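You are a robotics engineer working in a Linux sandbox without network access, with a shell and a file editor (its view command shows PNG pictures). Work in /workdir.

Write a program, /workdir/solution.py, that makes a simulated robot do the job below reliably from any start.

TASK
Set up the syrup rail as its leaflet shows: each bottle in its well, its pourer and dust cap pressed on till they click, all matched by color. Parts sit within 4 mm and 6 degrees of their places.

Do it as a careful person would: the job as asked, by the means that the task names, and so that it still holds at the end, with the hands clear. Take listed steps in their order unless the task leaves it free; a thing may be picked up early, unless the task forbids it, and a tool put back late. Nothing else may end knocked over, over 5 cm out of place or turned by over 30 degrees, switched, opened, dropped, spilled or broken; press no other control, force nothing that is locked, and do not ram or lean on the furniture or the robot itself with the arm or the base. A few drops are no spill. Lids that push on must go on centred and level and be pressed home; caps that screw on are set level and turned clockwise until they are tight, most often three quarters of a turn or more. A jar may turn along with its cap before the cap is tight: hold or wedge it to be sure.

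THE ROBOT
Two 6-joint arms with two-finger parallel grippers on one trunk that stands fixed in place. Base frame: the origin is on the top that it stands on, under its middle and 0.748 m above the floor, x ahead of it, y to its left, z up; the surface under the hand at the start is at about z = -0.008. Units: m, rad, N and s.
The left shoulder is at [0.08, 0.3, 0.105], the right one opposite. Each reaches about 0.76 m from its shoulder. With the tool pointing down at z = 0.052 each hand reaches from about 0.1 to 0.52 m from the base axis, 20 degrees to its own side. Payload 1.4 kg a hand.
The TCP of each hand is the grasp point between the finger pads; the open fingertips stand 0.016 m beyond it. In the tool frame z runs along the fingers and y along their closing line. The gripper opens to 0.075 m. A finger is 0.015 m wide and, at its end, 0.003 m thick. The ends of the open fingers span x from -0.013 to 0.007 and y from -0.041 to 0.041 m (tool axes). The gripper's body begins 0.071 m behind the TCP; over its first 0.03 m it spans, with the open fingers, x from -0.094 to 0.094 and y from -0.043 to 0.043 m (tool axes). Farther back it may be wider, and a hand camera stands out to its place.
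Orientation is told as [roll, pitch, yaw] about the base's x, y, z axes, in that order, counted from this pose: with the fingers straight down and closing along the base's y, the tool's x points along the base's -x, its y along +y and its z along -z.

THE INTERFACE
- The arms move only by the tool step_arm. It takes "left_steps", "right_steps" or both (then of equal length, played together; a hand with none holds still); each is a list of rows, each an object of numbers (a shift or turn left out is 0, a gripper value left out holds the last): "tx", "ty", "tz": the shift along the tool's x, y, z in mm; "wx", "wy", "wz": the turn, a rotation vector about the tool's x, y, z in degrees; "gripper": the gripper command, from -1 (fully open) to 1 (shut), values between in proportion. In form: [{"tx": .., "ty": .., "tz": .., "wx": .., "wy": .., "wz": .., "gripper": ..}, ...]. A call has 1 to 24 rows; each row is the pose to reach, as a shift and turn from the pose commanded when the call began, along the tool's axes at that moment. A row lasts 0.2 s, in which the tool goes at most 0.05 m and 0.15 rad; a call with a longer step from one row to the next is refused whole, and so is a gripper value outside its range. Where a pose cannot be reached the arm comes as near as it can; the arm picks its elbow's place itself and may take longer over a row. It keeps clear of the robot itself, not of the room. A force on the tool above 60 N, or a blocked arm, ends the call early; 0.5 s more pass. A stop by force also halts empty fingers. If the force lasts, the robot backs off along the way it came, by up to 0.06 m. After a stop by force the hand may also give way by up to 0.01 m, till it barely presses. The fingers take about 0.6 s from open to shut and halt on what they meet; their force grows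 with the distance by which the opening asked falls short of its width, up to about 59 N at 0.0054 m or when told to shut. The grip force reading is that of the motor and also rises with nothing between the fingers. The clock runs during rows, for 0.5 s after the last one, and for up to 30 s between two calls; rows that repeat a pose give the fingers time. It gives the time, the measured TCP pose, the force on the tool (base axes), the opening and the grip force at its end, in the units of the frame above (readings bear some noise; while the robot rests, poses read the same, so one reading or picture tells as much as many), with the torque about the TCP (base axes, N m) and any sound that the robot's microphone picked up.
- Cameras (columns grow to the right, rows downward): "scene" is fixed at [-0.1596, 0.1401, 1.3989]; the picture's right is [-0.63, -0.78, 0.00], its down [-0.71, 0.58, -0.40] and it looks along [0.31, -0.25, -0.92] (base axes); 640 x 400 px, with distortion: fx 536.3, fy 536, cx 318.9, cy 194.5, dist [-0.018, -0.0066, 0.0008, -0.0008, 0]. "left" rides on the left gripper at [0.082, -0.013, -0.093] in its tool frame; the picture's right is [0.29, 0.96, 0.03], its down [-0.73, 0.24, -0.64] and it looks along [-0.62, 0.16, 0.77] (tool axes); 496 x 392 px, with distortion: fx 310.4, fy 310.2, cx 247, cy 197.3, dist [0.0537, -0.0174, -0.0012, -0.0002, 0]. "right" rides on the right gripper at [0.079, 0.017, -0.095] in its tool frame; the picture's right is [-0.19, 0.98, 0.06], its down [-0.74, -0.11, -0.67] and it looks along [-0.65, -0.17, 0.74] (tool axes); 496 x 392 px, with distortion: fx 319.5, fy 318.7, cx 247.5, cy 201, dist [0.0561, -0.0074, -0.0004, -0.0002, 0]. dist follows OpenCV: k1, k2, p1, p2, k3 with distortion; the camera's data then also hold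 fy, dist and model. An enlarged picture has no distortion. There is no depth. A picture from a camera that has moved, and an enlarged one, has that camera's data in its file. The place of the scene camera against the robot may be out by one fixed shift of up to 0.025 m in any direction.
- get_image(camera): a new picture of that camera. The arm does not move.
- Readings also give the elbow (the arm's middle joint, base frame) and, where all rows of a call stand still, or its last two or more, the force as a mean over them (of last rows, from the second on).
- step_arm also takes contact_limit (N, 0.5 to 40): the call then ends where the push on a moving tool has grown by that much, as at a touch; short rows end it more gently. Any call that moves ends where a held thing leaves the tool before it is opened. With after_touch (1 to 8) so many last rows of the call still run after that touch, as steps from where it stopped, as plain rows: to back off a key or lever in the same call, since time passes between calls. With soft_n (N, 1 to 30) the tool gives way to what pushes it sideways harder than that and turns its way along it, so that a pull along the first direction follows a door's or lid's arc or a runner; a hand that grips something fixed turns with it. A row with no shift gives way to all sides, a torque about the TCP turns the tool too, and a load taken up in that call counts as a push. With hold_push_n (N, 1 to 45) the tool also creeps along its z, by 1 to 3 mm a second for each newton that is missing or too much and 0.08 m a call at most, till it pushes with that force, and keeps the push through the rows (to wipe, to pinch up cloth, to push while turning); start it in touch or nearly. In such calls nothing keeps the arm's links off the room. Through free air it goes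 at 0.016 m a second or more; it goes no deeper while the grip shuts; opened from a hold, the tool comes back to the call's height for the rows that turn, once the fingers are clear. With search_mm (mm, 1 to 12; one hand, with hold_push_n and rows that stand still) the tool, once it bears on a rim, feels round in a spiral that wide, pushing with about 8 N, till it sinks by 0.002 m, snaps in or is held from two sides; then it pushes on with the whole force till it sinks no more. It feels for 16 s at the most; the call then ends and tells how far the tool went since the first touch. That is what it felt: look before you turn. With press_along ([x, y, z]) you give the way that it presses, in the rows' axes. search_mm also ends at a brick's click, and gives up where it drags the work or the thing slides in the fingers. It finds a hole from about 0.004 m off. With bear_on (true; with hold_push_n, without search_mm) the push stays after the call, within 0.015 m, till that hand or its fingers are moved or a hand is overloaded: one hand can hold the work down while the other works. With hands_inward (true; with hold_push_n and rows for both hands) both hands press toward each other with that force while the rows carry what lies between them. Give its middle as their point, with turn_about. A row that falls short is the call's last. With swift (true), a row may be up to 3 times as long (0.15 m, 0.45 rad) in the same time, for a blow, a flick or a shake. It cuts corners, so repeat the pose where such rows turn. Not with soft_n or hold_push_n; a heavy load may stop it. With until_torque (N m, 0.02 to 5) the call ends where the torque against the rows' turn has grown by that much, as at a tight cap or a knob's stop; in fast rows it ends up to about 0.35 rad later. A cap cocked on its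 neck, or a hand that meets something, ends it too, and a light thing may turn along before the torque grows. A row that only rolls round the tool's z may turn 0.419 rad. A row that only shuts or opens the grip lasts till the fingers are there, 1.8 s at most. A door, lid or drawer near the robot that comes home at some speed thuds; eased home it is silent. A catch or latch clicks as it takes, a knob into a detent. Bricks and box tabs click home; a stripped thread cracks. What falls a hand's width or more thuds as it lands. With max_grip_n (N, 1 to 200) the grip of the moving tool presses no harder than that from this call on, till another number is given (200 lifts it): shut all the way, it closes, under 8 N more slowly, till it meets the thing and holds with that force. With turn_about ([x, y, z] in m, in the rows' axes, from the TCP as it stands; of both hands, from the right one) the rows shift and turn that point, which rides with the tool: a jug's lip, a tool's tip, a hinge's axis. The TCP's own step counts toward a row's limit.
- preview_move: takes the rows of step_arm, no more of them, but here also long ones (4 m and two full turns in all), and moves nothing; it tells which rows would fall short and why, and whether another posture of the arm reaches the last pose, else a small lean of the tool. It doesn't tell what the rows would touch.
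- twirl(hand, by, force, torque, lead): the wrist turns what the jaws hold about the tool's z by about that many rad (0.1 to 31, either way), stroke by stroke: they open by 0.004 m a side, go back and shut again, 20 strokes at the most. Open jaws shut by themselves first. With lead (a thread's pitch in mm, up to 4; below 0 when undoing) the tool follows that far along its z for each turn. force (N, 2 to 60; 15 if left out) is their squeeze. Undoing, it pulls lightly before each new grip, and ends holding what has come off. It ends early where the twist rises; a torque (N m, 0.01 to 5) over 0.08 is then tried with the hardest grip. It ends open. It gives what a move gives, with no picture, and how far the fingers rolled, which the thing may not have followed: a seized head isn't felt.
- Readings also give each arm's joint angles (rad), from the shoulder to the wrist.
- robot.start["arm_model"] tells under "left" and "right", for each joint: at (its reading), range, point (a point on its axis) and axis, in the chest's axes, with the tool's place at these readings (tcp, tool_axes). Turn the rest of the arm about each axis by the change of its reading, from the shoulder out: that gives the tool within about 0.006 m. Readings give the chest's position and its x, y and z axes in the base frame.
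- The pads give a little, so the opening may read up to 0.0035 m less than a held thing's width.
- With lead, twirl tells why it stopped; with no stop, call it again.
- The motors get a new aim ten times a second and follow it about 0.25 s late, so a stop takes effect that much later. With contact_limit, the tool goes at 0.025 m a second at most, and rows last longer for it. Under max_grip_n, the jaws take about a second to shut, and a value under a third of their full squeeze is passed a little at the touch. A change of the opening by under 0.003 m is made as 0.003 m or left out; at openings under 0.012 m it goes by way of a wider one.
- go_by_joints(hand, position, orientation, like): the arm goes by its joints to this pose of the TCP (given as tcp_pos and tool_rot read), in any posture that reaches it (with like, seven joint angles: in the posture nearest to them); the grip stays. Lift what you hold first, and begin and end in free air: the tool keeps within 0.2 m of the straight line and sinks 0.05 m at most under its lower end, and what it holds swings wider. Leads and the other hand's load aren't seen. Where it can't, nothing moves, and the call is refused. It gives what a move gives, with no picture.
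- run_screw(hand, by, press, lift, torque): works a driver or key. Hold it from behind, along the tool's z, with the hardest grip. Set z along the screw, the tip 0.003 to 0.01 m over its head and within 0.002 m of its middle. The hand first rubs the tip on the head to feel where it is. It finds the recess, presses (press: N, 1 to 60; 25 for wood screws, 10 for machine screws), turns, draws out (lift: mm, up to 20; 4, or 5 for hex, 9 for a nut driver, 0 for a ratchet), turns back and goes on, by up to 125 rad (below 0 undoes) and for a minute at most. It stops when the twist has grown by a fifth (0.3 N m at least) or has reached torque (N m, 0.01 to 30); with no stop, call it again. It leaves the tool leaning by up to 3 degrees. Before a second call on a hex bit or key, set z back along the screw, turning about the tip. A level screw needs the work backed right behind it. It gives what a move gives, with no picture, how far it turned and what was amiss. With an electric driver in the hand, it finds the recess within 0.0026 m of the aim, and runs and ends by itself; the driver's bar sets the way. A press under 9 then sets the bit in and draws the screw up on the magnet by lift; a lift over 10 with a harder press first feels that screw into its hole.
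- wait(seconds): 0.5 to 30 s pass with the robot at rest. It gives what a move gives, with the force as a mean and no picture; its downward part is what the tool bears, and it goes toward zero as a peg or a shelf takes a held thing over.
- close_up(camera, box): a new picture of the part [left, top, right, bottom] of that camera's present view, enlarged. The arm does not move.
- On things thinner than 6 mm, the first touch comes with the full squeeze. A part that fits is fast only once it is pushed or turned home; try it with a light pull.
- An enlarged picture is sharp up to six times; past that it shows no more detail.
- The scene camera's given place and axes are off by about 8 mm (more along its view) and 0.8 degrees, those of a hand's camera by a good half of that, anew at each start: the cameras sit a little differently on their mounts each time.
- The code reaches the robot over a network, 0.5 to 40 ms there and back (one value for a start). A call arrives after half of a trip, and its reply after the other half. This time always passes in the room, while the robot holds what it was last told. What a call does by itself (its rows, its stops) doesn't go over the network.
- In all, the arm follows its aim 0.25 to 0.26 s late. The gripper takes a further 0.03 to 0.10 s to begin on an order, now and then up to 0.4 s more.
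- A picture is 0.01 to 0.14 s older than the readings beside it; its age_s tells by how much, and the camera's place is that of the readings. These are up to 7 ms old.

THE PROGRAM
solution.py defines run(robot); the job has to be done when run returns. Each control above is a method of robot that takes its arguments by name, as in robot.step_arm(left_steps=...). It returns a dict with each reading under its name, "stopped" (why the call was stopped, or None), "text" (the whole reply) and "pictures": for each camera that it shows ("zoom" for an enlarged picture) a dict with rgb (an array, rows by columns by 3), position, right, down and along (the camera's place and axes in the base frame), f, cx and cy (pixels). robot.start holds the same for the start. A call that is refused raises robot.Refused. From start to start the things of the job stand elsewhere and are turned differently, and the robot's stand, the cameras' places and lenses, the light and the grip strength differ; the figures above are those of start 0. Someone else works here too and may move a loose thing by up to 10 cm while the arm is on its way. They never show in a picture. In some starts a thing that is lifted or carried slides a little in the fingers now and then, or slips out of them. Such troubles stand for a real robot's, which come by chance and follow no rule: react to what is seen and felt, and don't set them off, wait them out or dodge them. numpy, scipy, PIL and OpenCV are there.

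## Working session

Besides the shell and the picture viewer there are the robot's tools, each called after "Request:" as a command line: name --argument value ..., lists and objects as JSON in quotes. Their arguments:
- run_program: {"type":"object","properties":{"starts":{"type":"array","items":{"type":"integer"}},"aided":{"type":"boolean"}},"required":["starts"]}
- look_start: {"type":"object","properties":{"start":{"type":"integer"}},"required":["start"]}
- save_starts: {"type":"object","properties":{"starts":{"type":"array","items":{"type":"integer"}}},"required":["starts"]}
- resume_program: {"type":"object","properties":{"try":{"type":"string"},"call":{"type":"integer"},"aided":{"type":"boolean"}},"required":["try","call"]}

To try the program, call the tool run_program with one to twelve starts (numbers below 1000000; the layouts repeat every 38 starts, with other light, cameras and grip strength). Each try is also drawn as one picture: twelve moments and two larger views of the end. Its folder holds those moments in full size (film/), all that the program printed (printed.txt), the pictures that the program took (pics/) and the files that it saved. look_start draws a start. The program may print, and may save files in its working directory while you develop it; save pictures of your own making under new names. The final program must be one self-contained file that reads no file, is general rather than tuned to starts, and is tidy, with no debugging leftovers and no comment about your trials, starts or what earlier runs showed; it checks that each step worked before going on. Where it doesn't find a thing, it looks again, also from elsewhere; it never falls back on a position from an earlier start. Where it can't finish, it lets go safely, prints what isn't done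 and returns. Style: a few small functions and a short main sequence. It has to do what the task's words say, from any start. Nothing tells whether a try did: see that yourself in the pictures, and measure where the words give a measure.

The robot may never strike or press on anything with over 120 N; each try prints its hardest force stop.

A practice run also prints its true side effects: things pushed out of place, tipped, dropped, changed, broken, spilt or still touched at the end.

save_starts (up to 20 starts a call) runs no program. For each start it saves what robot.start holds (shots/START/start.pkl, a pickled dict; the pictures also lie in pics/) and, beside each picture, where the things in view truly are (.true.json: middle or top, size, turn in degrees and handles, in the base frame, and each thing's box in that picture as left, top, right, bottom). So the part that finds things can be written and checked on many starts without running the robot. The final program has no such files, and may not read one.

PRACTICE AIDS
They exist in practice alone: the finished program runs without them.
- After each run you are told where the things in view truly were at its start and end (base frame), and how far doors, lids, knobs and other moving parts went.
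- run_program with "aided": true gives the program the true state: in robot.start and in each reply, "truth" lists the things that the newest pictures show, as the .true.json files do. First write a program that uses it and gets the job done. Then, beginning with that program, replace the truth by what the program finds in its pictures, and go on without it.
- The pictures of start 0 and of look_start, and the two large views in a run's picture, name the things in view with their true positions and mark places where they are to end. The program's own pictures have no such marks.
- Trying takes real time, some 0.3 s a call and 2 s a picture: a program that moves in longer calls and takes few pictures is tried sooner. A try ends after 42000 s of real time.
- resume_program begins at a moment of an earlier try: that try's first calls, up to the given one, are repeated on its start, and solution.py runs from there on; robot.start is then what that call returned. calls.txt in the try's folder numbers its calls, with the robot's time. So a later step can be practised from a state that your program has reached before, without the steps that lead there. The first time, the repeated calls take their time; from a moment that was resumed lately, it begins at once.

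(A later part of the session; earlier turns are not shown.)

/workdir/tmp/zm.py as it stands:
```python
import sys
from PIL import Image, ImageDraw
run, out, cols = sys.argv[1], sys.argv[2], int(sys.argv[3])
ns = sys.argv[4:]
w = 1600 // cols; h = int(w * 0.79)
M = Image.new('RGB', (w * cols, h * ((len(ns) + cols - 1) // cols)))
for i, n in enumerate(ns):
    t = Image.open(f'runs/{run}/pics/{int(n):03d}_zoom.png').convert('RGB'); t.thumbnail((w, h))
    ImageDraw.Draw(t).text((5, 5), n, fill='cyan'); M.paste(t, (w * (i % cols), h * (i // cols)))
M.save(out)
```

View /workdir/tmp/a.png

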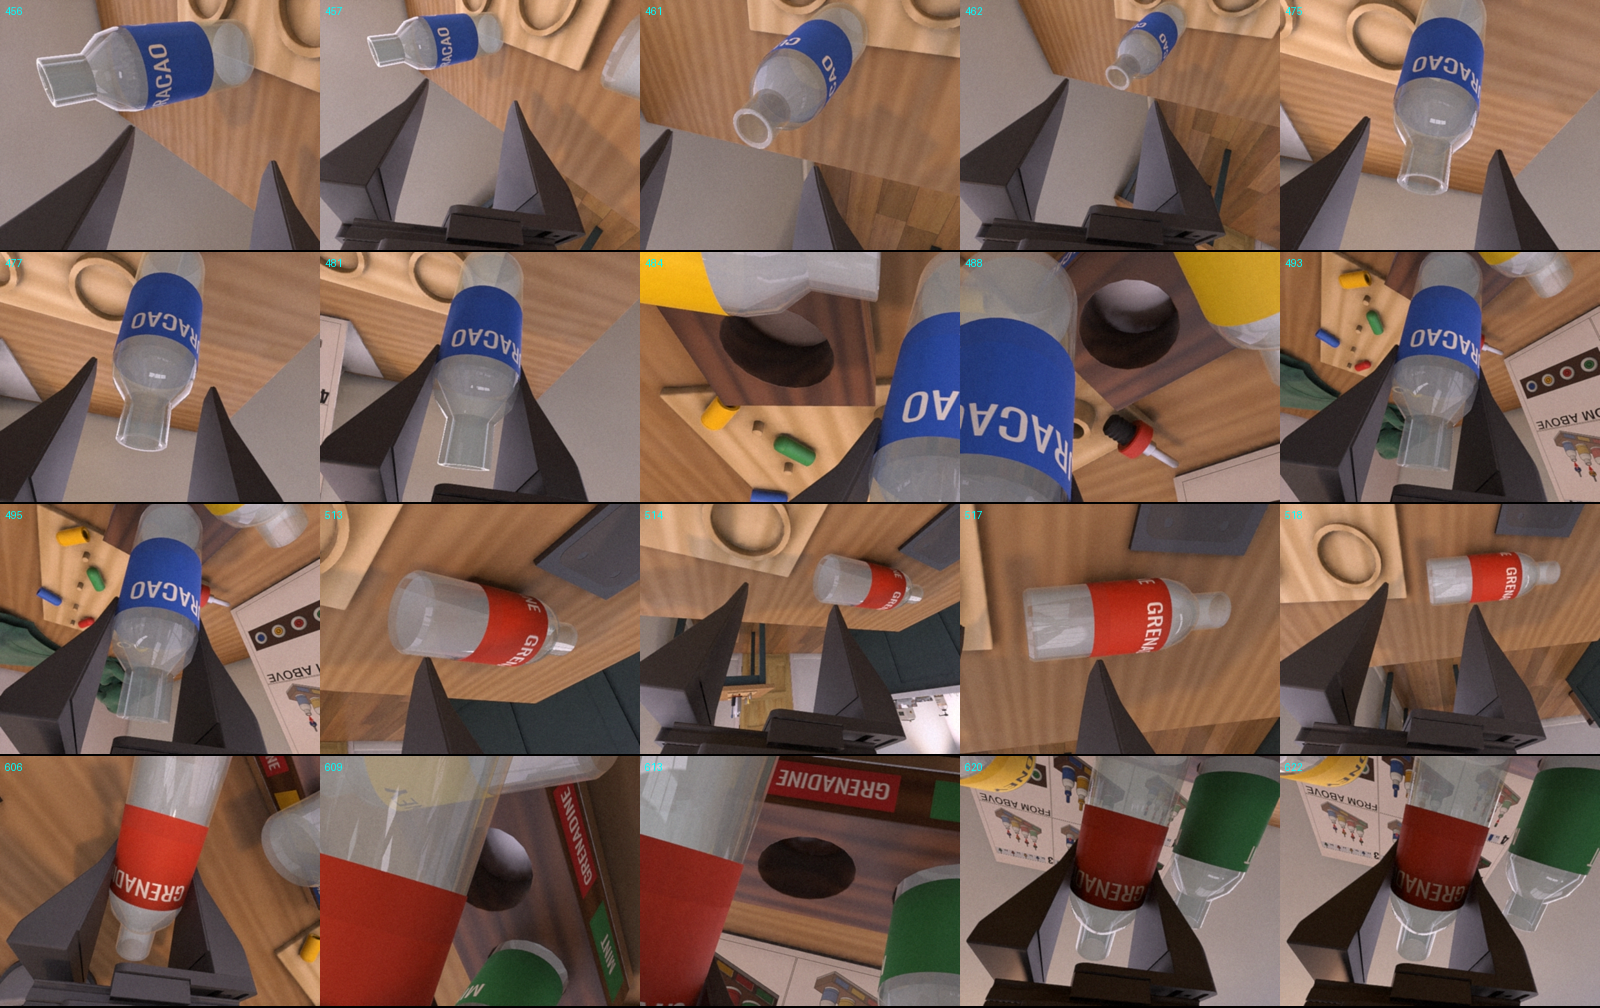

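```bash
cd /workdir && python tmp/zm.py 045_start2303 tmp/a.png 4 347 351 362 364 369 374 377 382 384 456 457; python - <<'E'
L=open('runs/045_start2303/calls.txt').read().split('\n')
n=0;out=[]
import glob
ps=sorted(int(p.split('/')[-1].split('_')[0]) for p in glob.glob('runs/045_start2303/pics/*_zoom.png'))
for l in L:
    if l.endswith('close_up'):
        l+=f'[{ps[n]}]'; n+=1
    out.append(l)
print('; '.join(out[325:440]).replace(' s ',' ').replace('step_arm','S'))
E
cat runs/045_start2303/pics/384_zoom.json; sed -n '/^class Arm/,/^def strain/p' src/arm.py
```

```text
326 444.4 S; 327 447.6 S; 328 447.6 close_up[369]; 329 449.9 S; 330 452.1 S; 331 453.4 S; 332 454.8 wait; 333 454.8 close_up[374]; 334 456.4 S; 335 457.7 wait; 336 457.7 close_up[377]; 337 458.8 S; 338 461.1 S; 339 462.3 S; 340 463.6 S; 341 463.7 close_up[382]; 342 465.4 S; 343 465.4 close_up[384]; 344 467.2 S; 345 468.7 S; 346 470.3 S; 347 472.6 S; 348 475.1 S; 349 477.0 S; 350 478.9 S; 351 480.5 S; 352 482.0 S; 353 483.6 S; 354 485.9 S; 355 488.4 S; 356 490.3 S; 357 492.3 S; 358 494.0 S; 359 495.6 S; 360 497.1 S; 361 499.5 S; 362 501.8 S; 363 503.8 S; 364 505.7 S; 365 507.4 S; 366 509.0 S; 367 510.5 S; 368 512.7 S; 369 515.0 S; 370 517.0 S; 371 518.9 S; 372 520.5 S; 373 522.0 S; 374 523.5 S; 375 525.9 S; 376 528.2 S; 377 530.2 S; 378 532.1 S; 379 533.7 S; 380 536.0 S; 381 538.4 S; 382 540.3 S; 383 543.0 S; 384 545.4 S; 385 547.3 S; 386 550.1 S; 387 553.0 S; 388 554.6 S; 389 556.1 S; 390 558.5 S; 391 561.2 S; 392 563.5 S; 393 565.5 S; 394 568.2 S; 395 570.2 S; 396 571.7 S; 397 573.3 S; 398 575.6 S; 399 578.0 S; 400 580.4 S; 401 582.3 S; 402 583.3 S; 403 586.2 S; 404 587.0 go_by_joints; 405 587.7 go_by_joints; 406 591.4 S; 407 593.9 S; 408 595.7 S; 409 597.0 wait; 410 597.0 close_up[456]; 411 597.1 close_up[457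]; 412 598.3 S; 413 599.9 S; 414 601.3 wait; 415 601.3 close_up[461]; 416 601.4 close_up[462]; 417 603.5 S; 418 603.6 preview_move; 419 603.6 preview_move; 420 603.6 preview_move; 421 603.6 preview_move; 422 605.7 S; 423 606.6 S; 424 608.1 S; 425 609.3 S; 426 610.4 S; 427 612.4 S; 428 612.4 close_up[475]; 429 614.6 S; 430 614.6 close_up[477]; 431 617.5 S; 432 618.9 S; 433 622.0 S; 434 622.1 close_up[481]; 435 626.3 S; 436 627.7 wait; 437 627.7 close_up[484]; 438 629.6 S; 439 630.9 S; 440 632.3 wait
{"position": [0.2382, 0.0651, 0.1972], "right": [-0.1913, 0.9738, -0.123], "down": [0.3611, 0.1863, 0.9137], "along": [0.9127, 0.1304, -0.3873], "f": 312.2, "cx": 263.7, "cy": 211.4, "age_s": 0.02}class Arm:
    """Moves one arm in true joint angles, which differ from the motors' readings by a calibrated error."""

    def __init__(self, robot, name, room):
        self.robot, self.name, self.room = robot, name, room
        self.lens = robot.start["pictures"][name]
        self.command = np.delete(robot.start["arm_model"][name]["at"], 2)
        self.told_mount = np.linalg.inv(chain(name, self.command)[0]) @ camera_pose(self.lens)
        self.mount = self.told_mount
        self.zero_error, self.give, self.drag = np.zeros(6), GIVE, np.outer([-1, 1], FRICTION)
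        self.held, self.shunned, self.clicked, self.trail = None, [], False, []
        self.note(robot.start)
        self.reset_command()

    def note(self, reply):
        """Take the joint angles from a reply, sharpened by the finer reading of the tool's place."""
        q = read_joints(reply, self.name)
        J = jacobian(self.name, q)
        miss = np.array(reply[self.name + "_tcp_pos"]) - chain(self.name, q)[0][:3, 3]
        self.reading = q + J.T @ np.linalg.solve(J @ J.T + 0.03 * np.eye(3), miss)
        self.width = reply[self.name + "_width"]
        self.clicked |= any(line.startswith("heard") and ("snap" in line or "click" in line) for line in reply["text"].splitlines())
        self.reply = reply

    def error(self, q, command):
        """True joint angles less the read ones: a zero error, and bending and play under the load."""
        load = weight_torques(self.name, q) - STIFFNESS * (command - q)
        return self.zero_error + np.repeat(self.give[:2], 3) * load + self.give[2] * np.tanh(load / 0.2)

    @property
    def q(self):
        return self.reading + self.error(self.reading, self.command)

    @property
    def T(self):
        return chain(self.name, self.q)[0]

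    @property
    def load(self):
        """The held part where it is in the room."""
        return self.held.at(self.T @ self.held.T)

    def solve(self, T):
        return inverse(self.name, T, self.zero_error)

    def reset_command(self):
        """Command the place where the arm is, so that the commanded pose is known again."""
        self.command = np.clip(self.reading, Q_LOW + 0.005, Q_HIGH - 0.005)
        T = chain(self.name, self.command)[0]
        angles = Rot.from_matrix(T[:3, :3] @ DOWN_POSE).as_euler("xyz")
        with contextlib.suppress(self.robot.Refused):
            self.note(self.robot.go_by_joints(hand=self.name, position=T[:3, 3].tolist(), orientation=angles.tolist(),
                                              like=np.insert(self.command, 2, 0).tolist()))

    def rows(self, aims):
        """The motors' aims (n, 6) as rows of steps."""
        steps = np.linalg.inv(chain(self.name, self.command)[0]) @ chain(self.name, aims)[0]
        numbers = np.c_[steps[:, :3, 3] * 1000, Rot.from_matrix(steps[:, :3, :3]).as_rotvec(degrees=True)]
        return {self.name + "_steps": [dict(zip(("tx", "ty", "tz", "wx", "wy", "wz"), row)) for row in numbers.tolist()]}

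    def allows(self, T):
        """Ask the robot whether it would take a pose; if not, the posture is shunned."""
        q = self.solve(T)[0]
        aim = q - self.error(q, q) + self.drag.mean(0)
        barred = "no clear posture" in self.robot.preview_move(**self.rows(aim.clip(Q_LOW + 0.005, Q_HIGH - 0.005)[None]))["text"]
        self.shunned += [q] * barred
        return not barred

    def play(self, path, lead):
        """Send true joint angles as rows, with the motors' aims ahead of them by `lead`."""
        rough = path - self.zero_error
        aims = np.clip(path - self.error(rough, rough + lead) + lead, Q_LOW + 0.005, Q_HIGH - 0.005)
        for part in np.array_split(np.arange(len(aims)), (len(aims) + 23) // 24):
            try:
                self.note(self.robot.step_arm(**self.rows(aims[part]), swift=True))
                self.command = aims[part[-1]]
                stopped = self.reply["stopped"]
                barred = "out of reach" in self.reply["text"] or np.abs(self.q - path[part[-1]]).max() > 0.2
            except self.robot.Refused:
                stopped, barred = None, True
            if stopped or barred:
                log("STOP", stopped, self.reading, aims[part[-1]])
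                self.room.reset_commands()
                raise Trouble(f"the {self.name} arm was {stopped}") if stopped else Barred(f"the {self.name} arm fell short")
            self.trail = self.trail[-300:] + list(path[part])

    def set_grip(self, width, **options):
        rows = [{"gripper": float(np.clip(1 - 2 * width / 0.075, -1, 1))}]
        self.note(self.robot.step_arm(**{self.name + "_steps": rows}, **options))

    def solids(self, q):
        T, P, _ = chain(self.name, q)
        return [rod(P[0] - 0.08 * UP, P[0], 0.055), rod(P[1], P[2], 0.05), rod(P[2], P[3], 0.065),
                rod(P[3], P[4], 0.08), Solid(T, [0.005, 0, -0.07], [0.105, 0.065, 0.09])]

    def clearance(self, q, width=None, skip=()):
        """Least distance of the arm and its load from everything else, for joint angles (n, 6).

        With a width, this is for a later move, with the hand empty and opened so far."""
        T, P, axes = chain(self.name, q)
        balls = hand_balls(self.width if width is None else width, self.mount)
        if width is None and self.held:
            balls = np.r_[self.held.balls(), balls]
        motor = P[:, 4] + 0.06 * SIDE[self.name] * axes[:, 4]
        points = np.concatenate([carry(T, balls[:, :3]), between(P, 2, [0, 0.25, 0.5, 0.75, 1]), motor[:, None]], 1)
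        radii = np.r_[balls[:, 3], 0.05, 0.04, 0.035, 0.035, 0.04, 0.04]
        low, high = points.min(0) - radii[:, None], points.max(0) + radii[:, None]
        gaps = []
        for solid in self.room.solids(self, skip, planning=width is not None):
            near = np.linalg.norm(np.clip(solid.middle, low, high) - solid.middle, axis=1) < solid.radius + 0.05
            gaps.append((solid.distance(points[:, near]) - radii[near]).min(1, initial=0.05))
        gaps += [0.5 * (np.linalg.norm((q - bad) * SWING, axis=1) - 0.05) for bad in self.shunned]
        off_first_axis = ((P[:, 4] - P[:, 0]) * unit(P[:, 1] - P[:, 0])).sum(1) - 0.035
        return np.min(gaps + [self.own_clearance(q, balls[:-3]), off_first_axis], 0)

    def own_clearance(self, q, balls):
        """Least distance of balls that ride with the tool from the arm's own base and links."""
        T, P, _ = chain(self.name, q)
        own = np.concatenate([P[:, :1] - 0.06 * UP, between(P, 1, [0, 0.2, 0.4, 0.6, 0.8, 1]), between(P, 2, [0.3, 0.55])], 1)
        radii = balls[:, 3, None] + np.r_[0.058, 0.056, [0.044] * 7]
        return (np.linalg.norm(carry(T, balls[:, :3])[:, :, None] - own[:, None], axis=-1) - radii).min((1, 2))

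    def route(self, goal):
        """Corners of a free way in joint space, from a lazily checked graph of random postures, or None."""
        ends = np.array([self.q, goal])
        least = self.clearance(ends) - 0.002

        def free(q, room):
            return self.clearance(q) > np.minimum((least + 5 * room * np.abs(q[:, None] - ends) @ SWING).min(1), room)

        def passable(a, b, room):
            return free(np.linspace(a, b, 3 + int(np.abs(b - a) @ SWING / 0.012)), room).all()

        if passable(*ends, 0.025):
            return ends
        for room, spread in itertools.product((0.025, 0.016, 0.008), (0.15, 0.3, 0.6)):
            q = ends[0] + np.clip(RANDOM.uniform(-0.4, 1.4, (400, 1)), 0, 1) * (goal - ends[0])
            q = np.clip(q + spread * RANDOM.normal([0, -0.5, -0.5, 0, 0, 0], 1, (400, 6)), Q_LOW + 0.25, Q_HIGH - 0.25)
            q[:, 2] = np.maximum(q[:, 2], 0.6)
            T = chain(self.name, ends)[0][:, None]
            away = RANDOM.uniform(0, 0.1, (2, 30, 1)) * UP - RANDOM.uniform(0, 0.1, (2, 30, 1)) * T[..., :3, 2]
            exits, margin = self.solve(shifted(T, away + RANDOM.normal(0, 0.05 * spread, away.shape)).reshape(-1, 4, 4))
            nodes = np.r_[ends, RANDOM.permutation(exits[(margin > 0.03) & free(exits, room)])[:20], q[free(q, room + 0.005)][:35]]
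            cost = np.linalg.norm((nodes[:, None] - nodes) * SWING, axis=-1) + 0.03
            checked = set()
            for _ in range(200):
                before = dijkstra(cost, indices=1, return_predecessors=True)[1]
                if before[0] < 0:
                    break
                way = [0]
                while way[-1] != 1:
                    way.append(before[way[-1]])
                legs = set(zip(way, way[1:]))
                for a, b in legs - checked:
                    cost[a, b] = cost[b, a] = cost[a, b] * passable(nodes[a], nodes[b], room)
                if all(cost[leg] for leg in legs):
                    return nodes[way]
                checked |= legs
        return None

    def paced(self, q, speed):
        """Rows along a finely given path, eased at both ends."""
        T = chain(self.name, q)[0]
        steps = np.linalg.inv(T[:-1]) @ T[1:]
        rows = np.max([np.linalg.norm(steps[:, :3, 3], axis=1) / (0.2 * speed), np.abs(np.diff(q, axis=0)).max(1) / 0.22,
                       Rot.from_matrix(steps[:, :3, :3]).magnitude() / 0.26], 0)
        clock = np.r_[0, np.cumsum(rows + 1e-9)]
        pace = np.r_[0.5, np.ones(int(clock[-1])), 0.5]
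        times = np.cumsum(pace) / pace.sum() * clock[-1]
        return np.stack([np.interp(times, clock, joint) for joint in q.T], 1)

    def travel(self, a, b):
        """Go from one posture to another, creeping where it is narrow."""
        q = np.linspace(a, b, 40)
        wide = np.flatnonzero(self.clearance(q) > 0.02)
        first, last = wide[[0, -1]] if len(wide) > 4 else (39, 39)
        if first > 0:
            self.creep(self.paced(q[:first + 1], 0.05), free=False)
        if last > first:
            self.play(self.paced(q[first:last + 1], 0.17 if self.held else 0.25), self.drag.mean(0))
        if last < 39:
            self.creep(self.paced(q[last:], 0.05), free=False)

    def back_out(self):
        """Leave a narrow place by the way that led into it."""
        way = np.array([self.q] + self.trail[::-1])
        out = np.argmax(self.clearance(way, skip=("unknown",)) > 0.02)
        if out == 0:
            raise Trouble(f"the {self.name} arm has no free way")
        self.creep(self.paced(way[:out + 1], 0.04), free=False)

    def go(self, goal):
        """Travel to joint angles by a free way, and by another if the robot bars that one."""
        for _ in range(3):
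            corners = self.route(goal)
            if corners is None:
                self.back_out()
                continue
            try:
                for a, b in zip(corners, corners[1:]):
                    self.travel(a, b)
                return
            except Barred:
                if np.abs(self.q - b).max() > 0.2:
                    self.shunned.append(self.q + 0.2 * unit(b - self.q))
        raise Barred(f"the {self.name} arm does not get there")

    def park(self):
        for _ in range(4):
            if np.abs(self.q - PARK).max() < 0.15:
                return
            with contextlib.suppress(Trouble):
                self.go(PARK)
        raise Trouble(f"the {self.name} arm cannot get out of the way")

    def rest(self, seconds=0.5):
        self.note(self.robot.wait(seconds=seconds))

    def feel_friction(self):
        """Rock the joints, with the tool nearly still, to learn how far each aim must lead to move its joint either way."""
        q, middle = self.q, self.drag.mean(0)
        sways = np.array(list(itertools.product((1, -1), repeat=6))) * (FRICTION + 0.014)
        sway = sways[np.argmin(np.linalg.norm(np.sign(sways) @ jacobian(self.name, q).T, axis=1))]
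        leads = []
        for lead in (middle + sway, middle - sway):
            self.play(np.tile(q, (3, 1)), lead)
            leads.append(self.command - self.reading)
        band = (np.ptp(leads, axis=0) + np.minimum(np.ptp(self.drag, axis=0), 2 * np.abs(sway))) / 2
        self.drag = np.mean(leads, 0) + np.outer([-0.5, 0.5], band)

    def creep(self, path, free=True):
        """Follow joint angles exactly, leading each joint by its friction, which is learnt anew in free air."""
        path = np.r_[[self.q], path]
        moving = np.ptp(path, axis=0) * np.maximum(np.linalg.norm(jacobian(self.name, self.q), axis=0), 0.1) > 0.0004
        forward = np.diff(path, axis=0) > 0
        lead = np.where(moving, np.where(forward, self.drag[1], self.drag[0]), self.drag.mean(0))
        self.play(np.r_[path, path[[-1, -1]]], np.r_[lead[:1], lead, lead[[-1, -1]]])
        if free:
            self.drag[forward[-1] * 1, np.arange(6)] += 0.5 * moving * (self.command - self.reading - lead[-1])

    def glide(self, T, speed=0.025, free=True):
        """Creep to a pose in a straight line."""
        step = np.linalg.inv(self.T) @ T
        way = np.r_[step[:3, 3], Rot.from_matrix(step[:3, :3]).as_rotvec()]
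        q, margin = self.solve(self.T @ twist(np.linspace(0 * way, way, 20)))
        if margin.min() < -0.03:
            raise Trouble(f"the {self.name} arm cannot reach")
        self.creep(self.paced(q, speed), free)

    def look(self, target=None, radius=None, margin=0.0015):
        """A picture of the hand's camera: all that it sees, or enlarged about a target."""
        size = np.array(self.lens["rgb"].shape[1::-1])
        box = np.r_[0, 0, size]
        if target is not None:
            whole = Picture(self.lens, self.T @ self.mount)
            half = np.clip(whole.f * radius / np.linalg.norm(target - whole.T[:3, 3]), 33, size[1] / 2) * size / size[1]
            middle = np.clip(whole.pixels(target), half, size - half)
            box = np.r_[middle - half, middle + half]
        data = self.robot.close_up(camera=self.name, box=np.round(box).astype(int).tolist())["pictures"]["zoom"]
        reading = inverse(self.name, camera_pose(data) @ np.linalg.inv(self.told_mount))[0]
        picture = Picture(data, chain(self.name, reading + self.error(reading, self.command))[0] @ self.mount)
        picture.hand, picture.reading, picture.command, picture.width = self.name, reading, self.command, self.width
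        picture.blocks = [Hull(carry(picture.T @ np.linalg.inv(self.mount), block)) for block in hand_blocks(self.width, margin)]
        return picture

    def sees(self, q, points):
        """Which points (k, 3) the camera sees past its own hand in each posture (n, 6)."""
        own = Picture({**self.lens, "f": 1.1 * self.lens["f"]}, self.mount)
        own.blocks = [Hull(block) for block in hand_blocks(self.width, 0.004)]
        local = carry(np.linalg.inv(chain(self.name, q)[0]), points).reshape(-1, 3)
        return in_sight(own, local, [self.held] if self.held else []).reshape(len(q), len(points))

    def viewpoints(self, points, near, far, skip=(), around=None):
        """Random free postures that face some points, the ways from those to the camera, and the share seen of them."""
        target = points.mean(0)
        back = unit(RANDOM.normal(size=(12000, 3)) + 0.7 * UP)
        sight = frame(np.zeros(3), RANDOM.uniform([-0.45, -0.42, 1], [0.45, -0.1, 1], back.shape))
        cameras = frame(target + back * RANDOM.uniform(near, far, (len(back), 1)), -back, RANDOM.normal(size=back.shape))
        T = cameras @ np.linalg.inv(self.mount @ sight)
        if around is not None:
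            T = np.r_[chain(self.name, around + RANDOM.normal(size=(600, 6)) * RANDOM.uniform(0.02, 0.07, (600, 1)) / SWING)[0], T]
        q, margin = self.solve(T)
        q = q[(margin > 0.08) & (strain(q) < 1)][:900]
        q = np.r_[[PARK], q]
        q = q[np.r_[True, self.clearance(q)[1:] > 0.028]]
        ways = (chain(self.name, q)[0] @ self.mount)[:, :3, 3] - target
        lines = (points[::4] + target)[:, None, None] / 2 + np.geomspace(0.06, 0.9, 14)[:, None, None] * ways
        gap = np.min([solid.distance(lines).min(1) for solid in self.room.solids(self, skip)], 0)
        return q, ways, self.sees(q, points).mean(1) * np.clip(0.5 + gap / 0.006, 0.1, 1).mean(0)


def strain(q):
```

View /workdir/tmp/a.png

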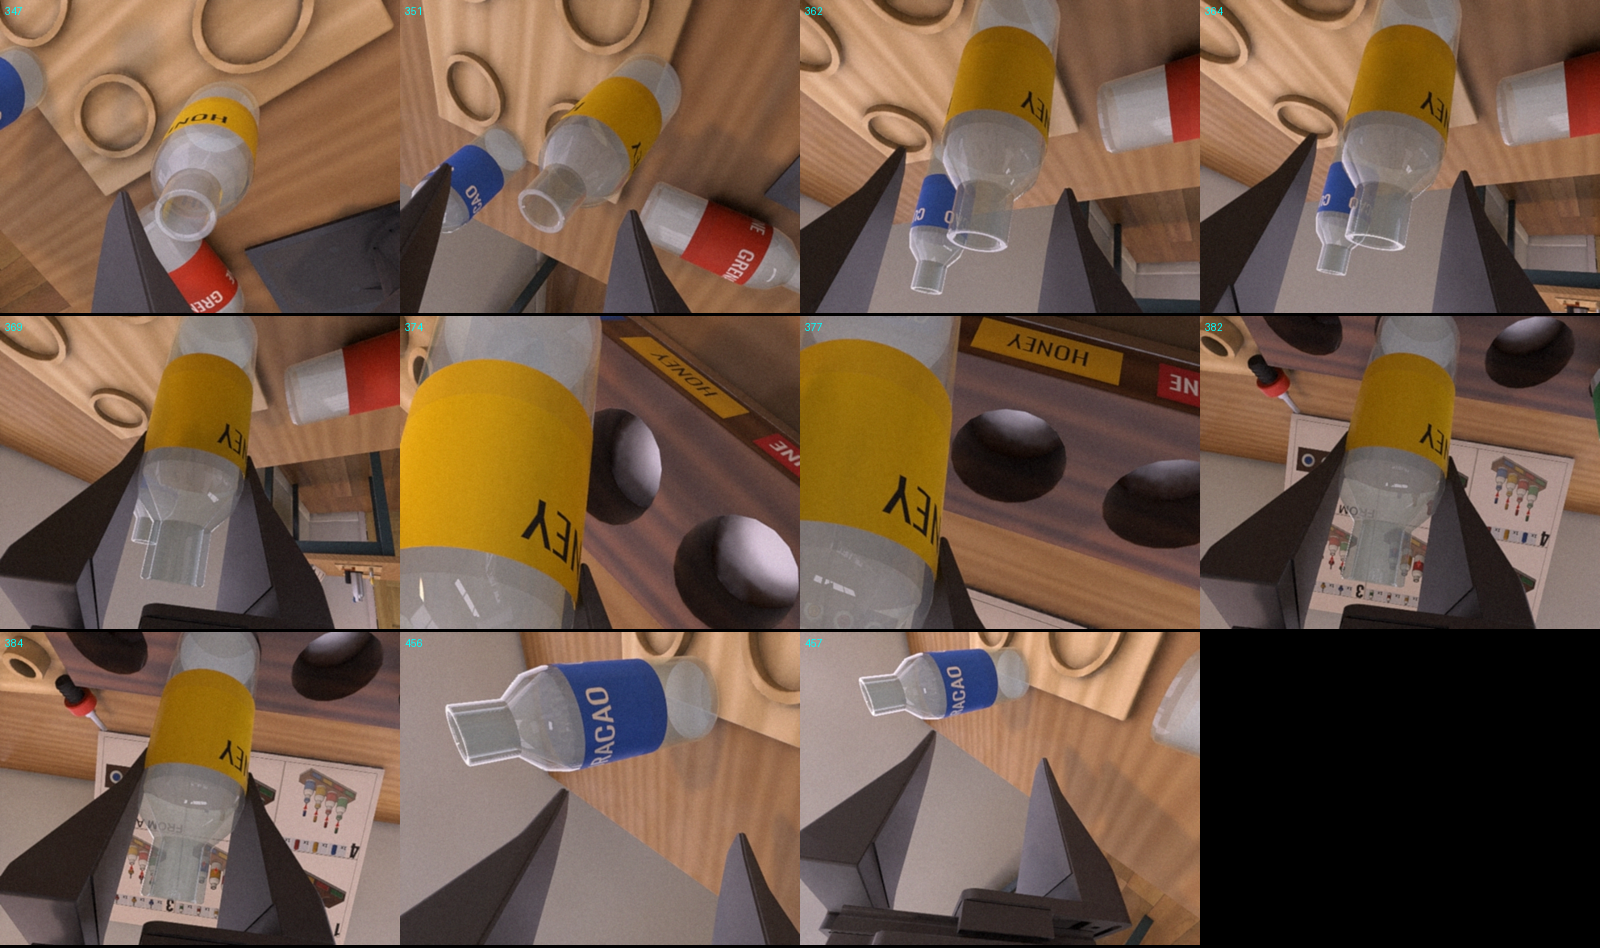

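```bash
cd /workdir && cat > tmp/probe.py <<'E'
def run(robot):
    print(robot.start["text"][:900])
    for cam in ("left", "scene"):
        r = robot.get_image(camera=cam)
        for t in r.get("truth", []):
            if "honey" in str(t.get("name")) or "rail" == str(t.get("name"))[-4:]:
                print(cam, t)
E
cp tmp/probe.py solution.py; sed -n '/^def two_views/,/^# -----/p' src/job.py src/plan.py src/room.py | head -120; grep -n "^MOUTH\|^SEAT\|^BAND\|^WELLS\|^STIFFNESS\|^FRICTION\|^SQUEEZE" src/*.py; sed -n '/^BELOW/,/^def press_again/p' src/job.py | grep -n "log(" 
```

```text
def two_views(arm, part, heights, near, skip, around=None):
    """Two postures, some way apart, that show a stretch of a part well; the second is the nearer to `around`."""
    q, ways, share = arm.viewpoints(part.span(*heights), near, 1.8 * near, skip, around)
    sideways = np.linalg.norm(np.cross(unit(ways), part.T[:3, 2]), axis=1)
    merit = 6 * share + 3 * sideways.clip(0, 0.6) + unit(ways)[:, 2].clip(0, 0.8) - strain(q) - np.linalg.norm(ways, axis=1) / near
    second = np.argmax(merit - (0 if around is None else 2 * np.linalg.norm(q - around, axis=1)))
    apart = np.arccos((unit(ways) @ unit(ways[second])).clip(-1, 1))
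    return q[[np.argmax(merit - ((apart - 0.7) / 0.3) ** 2 - 0.6 * np.linalg.norm(q - q[second], axis=1)), second]]


def inspect(room, arm, name):
    """Look closely at a loose part and at what lies around it; follow it if it has been moved."""
    for _ in range(3):
        part, close, wide = room.things[name], [], []
        height, _, length = BAND[part.kind]
        for q in two_views(arm, part, (-0.015 + 0.04 * part.upright, length + 0.015), 0.14 + 0.5 * length, (name,)):
            arm.go(q)
            arm.rest(0.8)
            close.append(arm.look(part.point(length / 2), 0.6 * length + 0.02))
            wide.append(arm.look(margin=0.004).without(room.leaflet))
        found, score = recognise(part.kind, part.colour, part.size, part.point(height), close)
        show("inspect", close, part, found, score)
        if score > 0.1 and np.linalg.norm(found.point(height) - part.point(height)) < 0.025:
            room.put(found)
            refit_neighbours(room, found, wide)
            room.level(found)
            return found
        moved = [other for other in loose_parts(room, wide, part.colour) if other.name == name]
        if not moved:
            break
        room.put(moved[0])
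    room.doubted.append(part)
    raise Lost(f"the {name} is not where it was")


def refit_neighbours(room, part, pictures):
    """Note anew where the things stand that are close to a part."""
    middle = part.point(BAND[part.kind][0])
    for thing in list(room.things.values()):
        if thing is part or (thing.kind, thing.colour) in room.placed or min(s.distance(middle) for s in thing.solids()) > 0.1:
            continue
        if thing.kind == "board":
            found, score = fit(thing, pictures, (0.008, 0.006, 0.004, 0.002, 0.002), (0.01, 0.01, 0.005, 0, 0, 0.03, 0))
        elif thing.kind in BAND and all(in_sight(p, thing.span(0, BAND[thing.kind][2])).mean() > 0.7 for p in pictures):
            found, score = recognise(thing.kind, thing.colour, thing.size, thing.point(BAND[thing.kind][0]), pictures)
        else:
            continue
        if score > 0.15:
            room.put(found)


def as_far(found, before, picture, height):
    """A part found in one picture, which tells its distance badly: that stays nearly as before, unless the part has moved."""
    ray, moved = unit(found.point(height) - picture.T[:3, 3]), found.point(height) - before.point(height)
    doubt = max(0.9 - np.sum(np.cross(moved, ray) ** 2) / 0.006 ** 2, 0)
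    return found.at(shifted(found.T, -doubt * (moved @ ray) * ray))


def see_held(arm):
    """Note how the part sits between the fingers: it may have slid there, or swung if that fits clearly better."""
    part = arm.load
    length = BAND[part.kind][2]
    picture = arm.look(part.point(length / 2), 0.55 * length + 0.012)
    guesses = [part.at(arm.T @ twist([0, 0, 0, 0, swing, 0]) @ arm.held.T @ twist([0, 0, slip, 0, 0, 0]))
               for swing, slip in itertools.product((0, -0.25, 0.25), (0, -0.008, 0.008))]
    matches = [fit(guess, [picture], np.geomspace(0.006, 0.0008, 6), (0.0015, 0.004, 0.008, 0.02, 0.03, 0, 0)) for guess in guesses]
    found, score = max(matches, key=lambda match: match[1] - min(0.8 * np.linalg.norm(match[0].T[:3, 2] - part.T[:3, 2]), 0.15))
    found = as_far(found, part, picture, BAND[part.kind][0])
    show("held", [picture], part, found, score)
    if score < 0.12:
        raise Trouble(f"the {part.name} does not sit well in the fingers")
    arm.held = found.at(arm.mount @ np.linalg.inv(picture.T) @ found.T)


# ---------------------------------------------------------------- taking a part and setting it down
src/arm.py:144:STIFFNESS = np.array([80.0, 80.0, 80.0, 10.0, 10.0, 10.0])
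src/arm.py:146:FRICTION = np.array([0.006, 0.011, 0.017, 0.017, 0.009, 0.008])
src/job.py:81:SQUEEZE = {"bottle": 200, "pourer": 200, "cap": 30}
src/room.py:7:SEAT = {"bottle": 0.012, "pourer": 0.1283, "cap": 0.1693}
src/room.py:8:MOUTH = {"bottle": 0.045, "pourer": 0.147, "cap": 0.195}
src/see.py:6:BAND = {"bottle": (0.064, 0.024, 0.135), "pourer": (0.0252, 0.014, 0.067), "cap": (0.0155, 0.0072, 0.032)}
src/shapes.py:15:WELLS = [(x, 0) for x in (-105, -35, 35, 105)]
58:            log("  pressed", force, arm.reply[arm.name + "_force"], (arm.T[:3, 3] - chain(arm.name, q)[0][:3, 3]) * 1000)
69:        log("  pressed", force + 100)
81:        log("  after", gap(arm))
97:        log("  beside", offsets[-1] * 1000, (arm.T[:3, 3] - chain(arm.name, q)[0][:3, 3]) @ across * 1000, gap(arm))
107:        log("  above", np.array(offset), (arm.T[:3, 3] - home[:3, 3] - depth * UP) * 1000, gap(arm))
109:        log("  down", (arm.T[:3, 3] - home[:3, 3] - depth * UP) * 1000, gap(arm))
112:            log("  swayed", (arm.T[:3, 3] - home[:3, 3] - depth * UP) * 1000, gap(arm))
116:            log("  lowered", (arm.T[:3, 3] - home[:3, 3]) * 1000, gap(arm))
```

Request:
resume_program --try "045_start2303" --call 348 --aided true

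```text
start 2303: the program ran to its end; ended at 475 s after 2 calls; force stops 0; side effects: sy bottle honey is still touched; picture: runs/046_start2303/film.png
truly, at the start (base frame, m): syrup rail middle [0.353, 0.103, 0.02], turned -82.0 degrees; mint bottle middle [0.514, 0.405, 0.019], turned -86.0 degrees; grenadine bottle middle [0.101, 0.45, 0.019], turned 95.0 degrees; honey bottle middle [0.214, 0.373, 0.077], turned -96.0 degrees; curacao bottle middle [0.326, 0.489, 0.077], turned -109.0 degrees; green pourer middle [0.479, -0.207, 0.019], turned -95.0 degrees; green dust cap middle [0.352, -0.151, 0.012], turned -136.0 degrees; red pourer middle [0.478, -0.062, 0.019], turned 111.0 degrees; red dust cap middle [0.387, -0.28, 0.012], turned 167.0 degrees; yellow pourer middle [0.511, -0.272, 0.019], turned -139.0 degrees; yellow dust cap middle [0.307, -0.106, 0.012], turned 145.0 degrees; blue pourer middle [0.448, -0.164, 0.041], turned 14.0 degrees; blue dust cap middle [0.315, -0.247, 0.012], turned -107.0 degrees; pourer board middle [0.401, -0.206, 0.011], turned -78.0 degrees; syrup bottle board middle [0.313, 0.386, 0.004], turned -87.0 degrees; syrup rail leaflet middle [0.611, 0.134, 0.119], turned -82.0 degrees
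truly, at the end (base frame, m): syrup rail middle [0.353, 0.103, 0.02], turned -82.0 degrees; mint bottle middle [0.337, 0.216, 0.081], turned -138.0 degrees; grenadine bottle middle [0.101, 0.45, 0.019], turned 95.0 degrees; honey bottle middle [0.358, 0.066, 0.116], turned -155.0 degrees; curacao bottle middle [0.326, 0.489, 0.077], turned -109.0 degrees; green pourer middle [0.479, -0.207, 0.019], turned -95.0 degrees; green dust cap middle [0.352, -0.151, 0.012], turned -136.0 degrees; red pourer middle [0.478, -0.062, 0.019], turned 111.0 degrees; red dust cap middle [0.387, -0.28, 0.012], turned 167.0 degrees; yellow pourer middle [0.511, -0.272, 0.019], turned -139.0 degrees; yellow dust cap middle [0.307, -0.106, 0.012], turned 145.0 degrees; blue pourer middle [0.448, -0.164, 0.041], turned 14.0 degrees; blue dust cap middle [0.315, -0.247, 0.012], turned -107.0 degrees; syrup rail leaflet middle [0.611, 0.134, 0.119], turned -82.0 degrees; folded green t-shirt middle [0.236, -0.578, 0.024]; pourer board middle [0.401, -0.206, 0.011], turned -78.0 degrees
time_s: 475.1
left_tcp_pos: [0.3573, 0.0726, 0.1362]
left_tool_rot: [0.002, -0.455, -0.045]
left_force: [1.4, -1.3, 2.1]
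left_ft_torque: [0.04, 0.06, -0.01]
left_width: 0.0483
left_finger_force: 55.4
left_joint angles: [0.71, 0.185, 0.0, 1.588, 1.0, 1.848, 0.613]
left_elbow: [0.112, 0.2551, 0.3649]
right_tcp_pos: [0.2854, -0.4157, 0.2782]
right_tool_rot: [0.01, -0.944, -0.511]
right_force: [0.1, -0.4, 1.1]
right_ft_torque: [0.05, 0.07, -0.01]
right_width: 0.0637
right_finger_force: 0.0
right_joint angles: [-0.459, -0.606, 0.0, 1.862, 0.939, 1.6, 0.03]
right_elbow: [-0.0568, -0.2416, 0.3222]
left joints allow a turn about the tool's z of: [2.793, -1.396]
chest position: [-0.0002, -0.0003, 0.1049]
chest axes: [[1.0, 0.0, 0.0], [0.0, 1.0, 0.0], [0.0, 0.0, 1.0]]
left {'name': 'syrup rail', 'centre': [0.353, 0.103, 0.02], 'size': [0.313, 0.091, 0.049], 'yaw': -82.0, 'tilt': 0, 'foot_top_z': [-0.005, 0.044]}
left {'name': 'honey bottle', 'centre': [0.358, 0.066, 0.116], 'size': [0.052, 0.052, 0.146], 'yaw': -155.0, 'tilt': 3, 'foot_top_z': [0.041, 0.191]}
scene {'name': 'syrup rail', 'centre': [0.353, 0.103, 0.02], 'size': [0.313, 0.091, 0.049], 'yaw': -82.0, 'tilt': 0, 'foot_top_z': [-0.005, 0.044]}
scene {'name': 'honey bottle', 'centre': [0.358, 0.066, 0.116], 'size': [0.052, 0.052, 0.146], 'yaw': -155.0, 'tilt': 3, 'foot_top_z': [0.041, 0.191]}
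```

Request:
resume_program --try "045_start2303" --call 377 --aided true

```text
start 2303: the program ran to its end; ended at 530 s after 2 calls; force stops 0; side effects: sy bottle honey is still touched; picture: runs/047_start2303/film.png
truly, at the start (base frame, m): syrup rail middle [0.353, 0.103, 0.02], turned -82.0 degrees; mint bottle middle [0.514, 0.405, 0.019], turned -86.0 degrees; grenadine bottle middle [0.101, 0.45, 0.019], turned 95.0 degrees; honey bottle middle [0.214, 0.373, 0.077], turned -96.0 degrees; curacao bottle middle [0.326, 0.489, 0.077], turned -109.0 degrees; green pourer middle [0.479, -0.207, 0.019], turned -95.0 degrees; green dust cap middle [0.352, -0.151, 0.012], turned -136.0 degrees; red pourer middle [0.478, -0.062, 0.019], turned 111.0 degrees; red dust cap middle [0.387, -0.28, 0.012], turned 167.0 degrees; yellow pourer middle [0.511, -0.272, 0.019], turned -139.0 degrees; yellow dust cap middle [0.307, -0.106, 0.012], turned 145.0 degrees; blue pourer middle [0.448, -0.164, 0.041], turned 14.0 degrees; blue dust cap middle [0.315, -0.247, 0.012], turned -107.0 degrees; pourer board middle [0.401, -0.206, 0.011], turned -78.0 degrees; syrup bottle board middle [0.313, 0.386, 0.004], turned -87.0 degrees; syrup rail leaflet middle [0.611, 0.134, 0.119], turned -82.0 degrees
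truly, at the end (base frame, m): syrup rail middle [0.353, 0.103, 0.02], turned -82.0 degrees; mint bottle middle [0.337, 0.216, 0.081], turned -138.0 degrees; grenadine bottle middle [0.101, 0.45, 0.019], turned 95.0 degrees; honey bottle middle [0.358, 0.061, 0.114], turned -156.0 degrees; curacao bottle middle [0.326, 0.489, 0.077], turned -109.0 degrees; green pourer middle [0.479, -0.207, 0.019], turned -95.0 degrees; green dust cap middle [0.352, -0.151, 0.012], turned -136.0 degrees; red pourer middle [0.478, -0.062, 0.019], turned 111.0 degrees; red dust cap middle [0.387, -0.28, 0.012], turned 167.0 degrees; yellow pourer middle [0.511, -0.272, 0.019], turned -139.0 degrees; yellow dust cap middle [0.307, -0.106, 0.012], turned 145.0 degrees; blue pourer middle [0.448, -0.164, 0.041], turned 14.0 degrees; blue dust cap middle [0.315, -0.247, 0.012], turned -107.0 degrees; syrup rail leaflet middle [0.611, 0.134, 0.119], turned -82.0 degrees; folded green t-shirt middle [0.236, -0.578, 0.024]; pourer board middle [0.401, -0.206, 0.011], turned -78.0 degrees
time_s: 530.2
left_tcp_pos: [0.3591, 0.0671, 0.1336]
left_tool_rot: [-0.009, -0.448, -0.033]
left_force: [0.2, -0.3, -1.9]
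left_ft_torque: [-0.01, 0.0, -0.02]
left_width: 0.0483
left_finger_force: 54.6
left_joint angles: [0.712, 0.204, 0.0, 1.574, 0.998, 1.84, 0.627]
left_elbow: [0.116, 0.2521, 0.3639]
right_tcp_pos: [0.2854, -0.4158, 0.2782]
right_tool_rot: [0.01, -0.946, -0.511]
right_force: [0.1, -0.4, 1.1]
right_ft_torque: [0.05, 0.07, 0.0]
right_width: 0.0637
right_finger_force: 0.0
right_joint angles: [-0.459, -0.606, 0.0, 1.864, 0.939, 1.6, 0.03]
right_elbow: [-0.0568, -0.2416, 0.3222]
left joints allow a turn about the tool's z of: [2.793, -1.396]
chest position: [-0.0002, -0.0003, 0.1049]
chest axes: [[1.0, 0.0, 0.0], [0.0, 1.0, 0.0], [0.0, 0.0, 1.0]]
left {'name': 'syrup rail', 'centre': [0.353, 0.103, 0.02], 'size': [0.313, 0.091, 0.049], 'yaw': -82.0, 'tilt': 0, 'foot_top_z': [-0.005, 0.044]}
left {'name': 'honey bottle', 'centre': [0.358, 0.061, 0.114], 'size': [0.052, 0.052, 0.146], 'yaw': -156.0, 'tilt': 12, 'foot_top_z': [0.035, 0.192]}
scene {'name': 'syrup rail', 'centre': [0.353, 0.103, 0.02], 'size': [0.313, 0.091, 0.049], 'yaw': -82.0, 'tilt': 0, 'foot_top_z': [-0.005, 0.044]}
scene {'name': 'honey bottle', 'centre': [0.358, 0.061, 0.114], 'size': [0.052, 0.052, 0.146], 'yaw': -156.0, 'tilt': 12, 'foot_top_z': [0.035, 0.192]}
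```

Request:
resume_program --try "045_start2303" --call 401 --aided true

```text
start 2303: the program ran to its end; ended at 582 s after 2 calls; force stops 0; side effects: sy bottle honey is still touched; picture: runs/048_start2303/film.png
truly, at the start (base frame, m): syrup rail middle [0.353, 0.103, 0.02], turned -82.0 degrees; mint bottle middle [0.514, 0.405, 0.019], turned -86.0 degrees; grenadine bottle middle [0.101, 0.45, 0.019], turned 95.0 degrees; honey bottle middle [0.214, 0.373, 0.077], turned -96.0 degrees; curacao bottle middle [0.326, 0.489, 0.077], turned -109.0 degrees; green pourer middle [0.479, -0.207, 0.019], turned -95.0 degrees; green dust cap middle [0.352, -0.151, 0.012], turned -136.0 degrees; red pourer middle [0.478, -0.062, 0.019], turned 111.0 degrees; red dust cap middle [0.387, -0.28, 0.012], turned 167.0 degrees; yellow pourer middle [0.511, -0.272, 0.019], turned -139.0 degrees; yellow dust cap middle [0.307, -0.106, 0.012], turned 145.0 degrees; blue pourer middle [0.448, -0.164, 0.041], turned 14.0 degrees; blue dust cap middle [0.315, -0.247, 0.012], turned -107.0 degrees; pourer board middle [0.401, -0.206, 0.011], turned -78.0 degrees; syrup bottle board middle [0.313, 0.386, 0.004], turned -87.0 degrees; syrup rail leaflet middle [0.611, 0.134, 0.119], turned -82.0 degrees
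truly, at the end (base frame, m): syrup rail middle [0.353, 0.103, 0.02], turned -82.0 degrees; mint bottle middle [0.337, 0.216, 0.081], turned -138.0 degrees; grenadine bottle middle [0.101, 0.45, 0.019], turned 95.0 degrees; honey bottle middle [0.341, 0.064, 0.087], turned -135.0 degrees; curacao bottle middle [0.326, 0.489, 0.077], turned -109.0 degrees; green pourer middle [0.479, -0.207, 0.019], turned -95.0 degrees; green dust cap middle [0.352, -0.151, 0.012], turned -136.0 degrees; red pourer middle [0.478, -0.062, 0.019], turned 111.0 degrees; red dust cap middle [0.387, -0.28, 0.012], turned 167.0 degrees; yellow pourer middle [0.511, -0.272, 0.019], turned -139.0 degrees; yellow dust cap middle [0.307, -0.106, 0.012], turned 145.0 degrees; blue pourer middle [0.448, -0.164, 0.041], turned 14.0 degrees; blue dust cap middle [0.315, -0.247, 0.012], turned -107.0 degrees; syrup rail leaflet middle [0.611, 0.134, 0.119], turned -82.0 degrees; pourer board middle [0.401, -0.206, 0.011], turned -78.0 degrees; folded green t-shirt middle [0.236, -0.578, 0.024]
time_s: 582.3
left_tcp_pos: [0.3479, 0.0693, 0.0995]
left_tool_rot: [0.005, -0.38, -0.052]
left_force: [-0.3, -0.3, -2.3]
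left_ft_torque: [-0.01, -0.02, -0.01]
left_width: 0.0483
left_finger_force: 54.5
left_joint angles: [0.712, 0.227, 0.0, 1.67, 0.942, 1.805, 0.625]
left_elbow: [0.12, 0.2481, 0.3619]
right_tcp_pos: [0.2854, -0.4158, 0.2782]
right_tool_rot: [0.01, -0.946, -0.511]
right_force: [0.1, -0.4, 1.1]
right_ft_torque: [0.05, 0.07, 0.0]
right_width: 0.0637
right_finger_force: 0.0
right_joint angles: [-0.459, -0.606, 0.0, 1.864, 0.939, 1.6, 0.03]
right_elbow: [-0.0568, -0.2416, 0.3222]
left joints allow a turn about the tool's z of: [2.793, -1.396]
chest position: [-0.0002, -0.0003, 0.1049]
chest axes: [[1.0, 0.0, 0.0], [0.0, 1.0, 0.0], [0.0, 0.0, 1.0]]
left {'name': 'syrup rail', 'centre': [0.353, 0.103, 0.02], 'size': [0.313, 0.091, 0.049], 'yaw': -82.0, 'tilt': 0, 'foot_top_z': [-0.005, 0.044]}
left {'name': 'honey bottle', 'centre': [0.341, 0.064, 0.087], 'size': [0.052, 0.052, 0.146], 'yaw': -135.0, 'tilt': 66, 'foot_top_z': [0.027, 0.148]}
scene {'name': 'syrup rail', 'centre': [0.353, 0.103, 0.02], 'size': [0.313, 0.091, 0.049], 'yaw': -82.0, 'tilt': 0, 'foot_top_z': [-0.005, 0.044]}
scene {'name': 'honey bottle', 'centre': [0.341, 0.064, 0.087], 'size': [0.052, 0.052, 0.146], 'yaw': -135.0, 'tilt': 66, 'foot_top_z': [0.027, 0.148]}
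```

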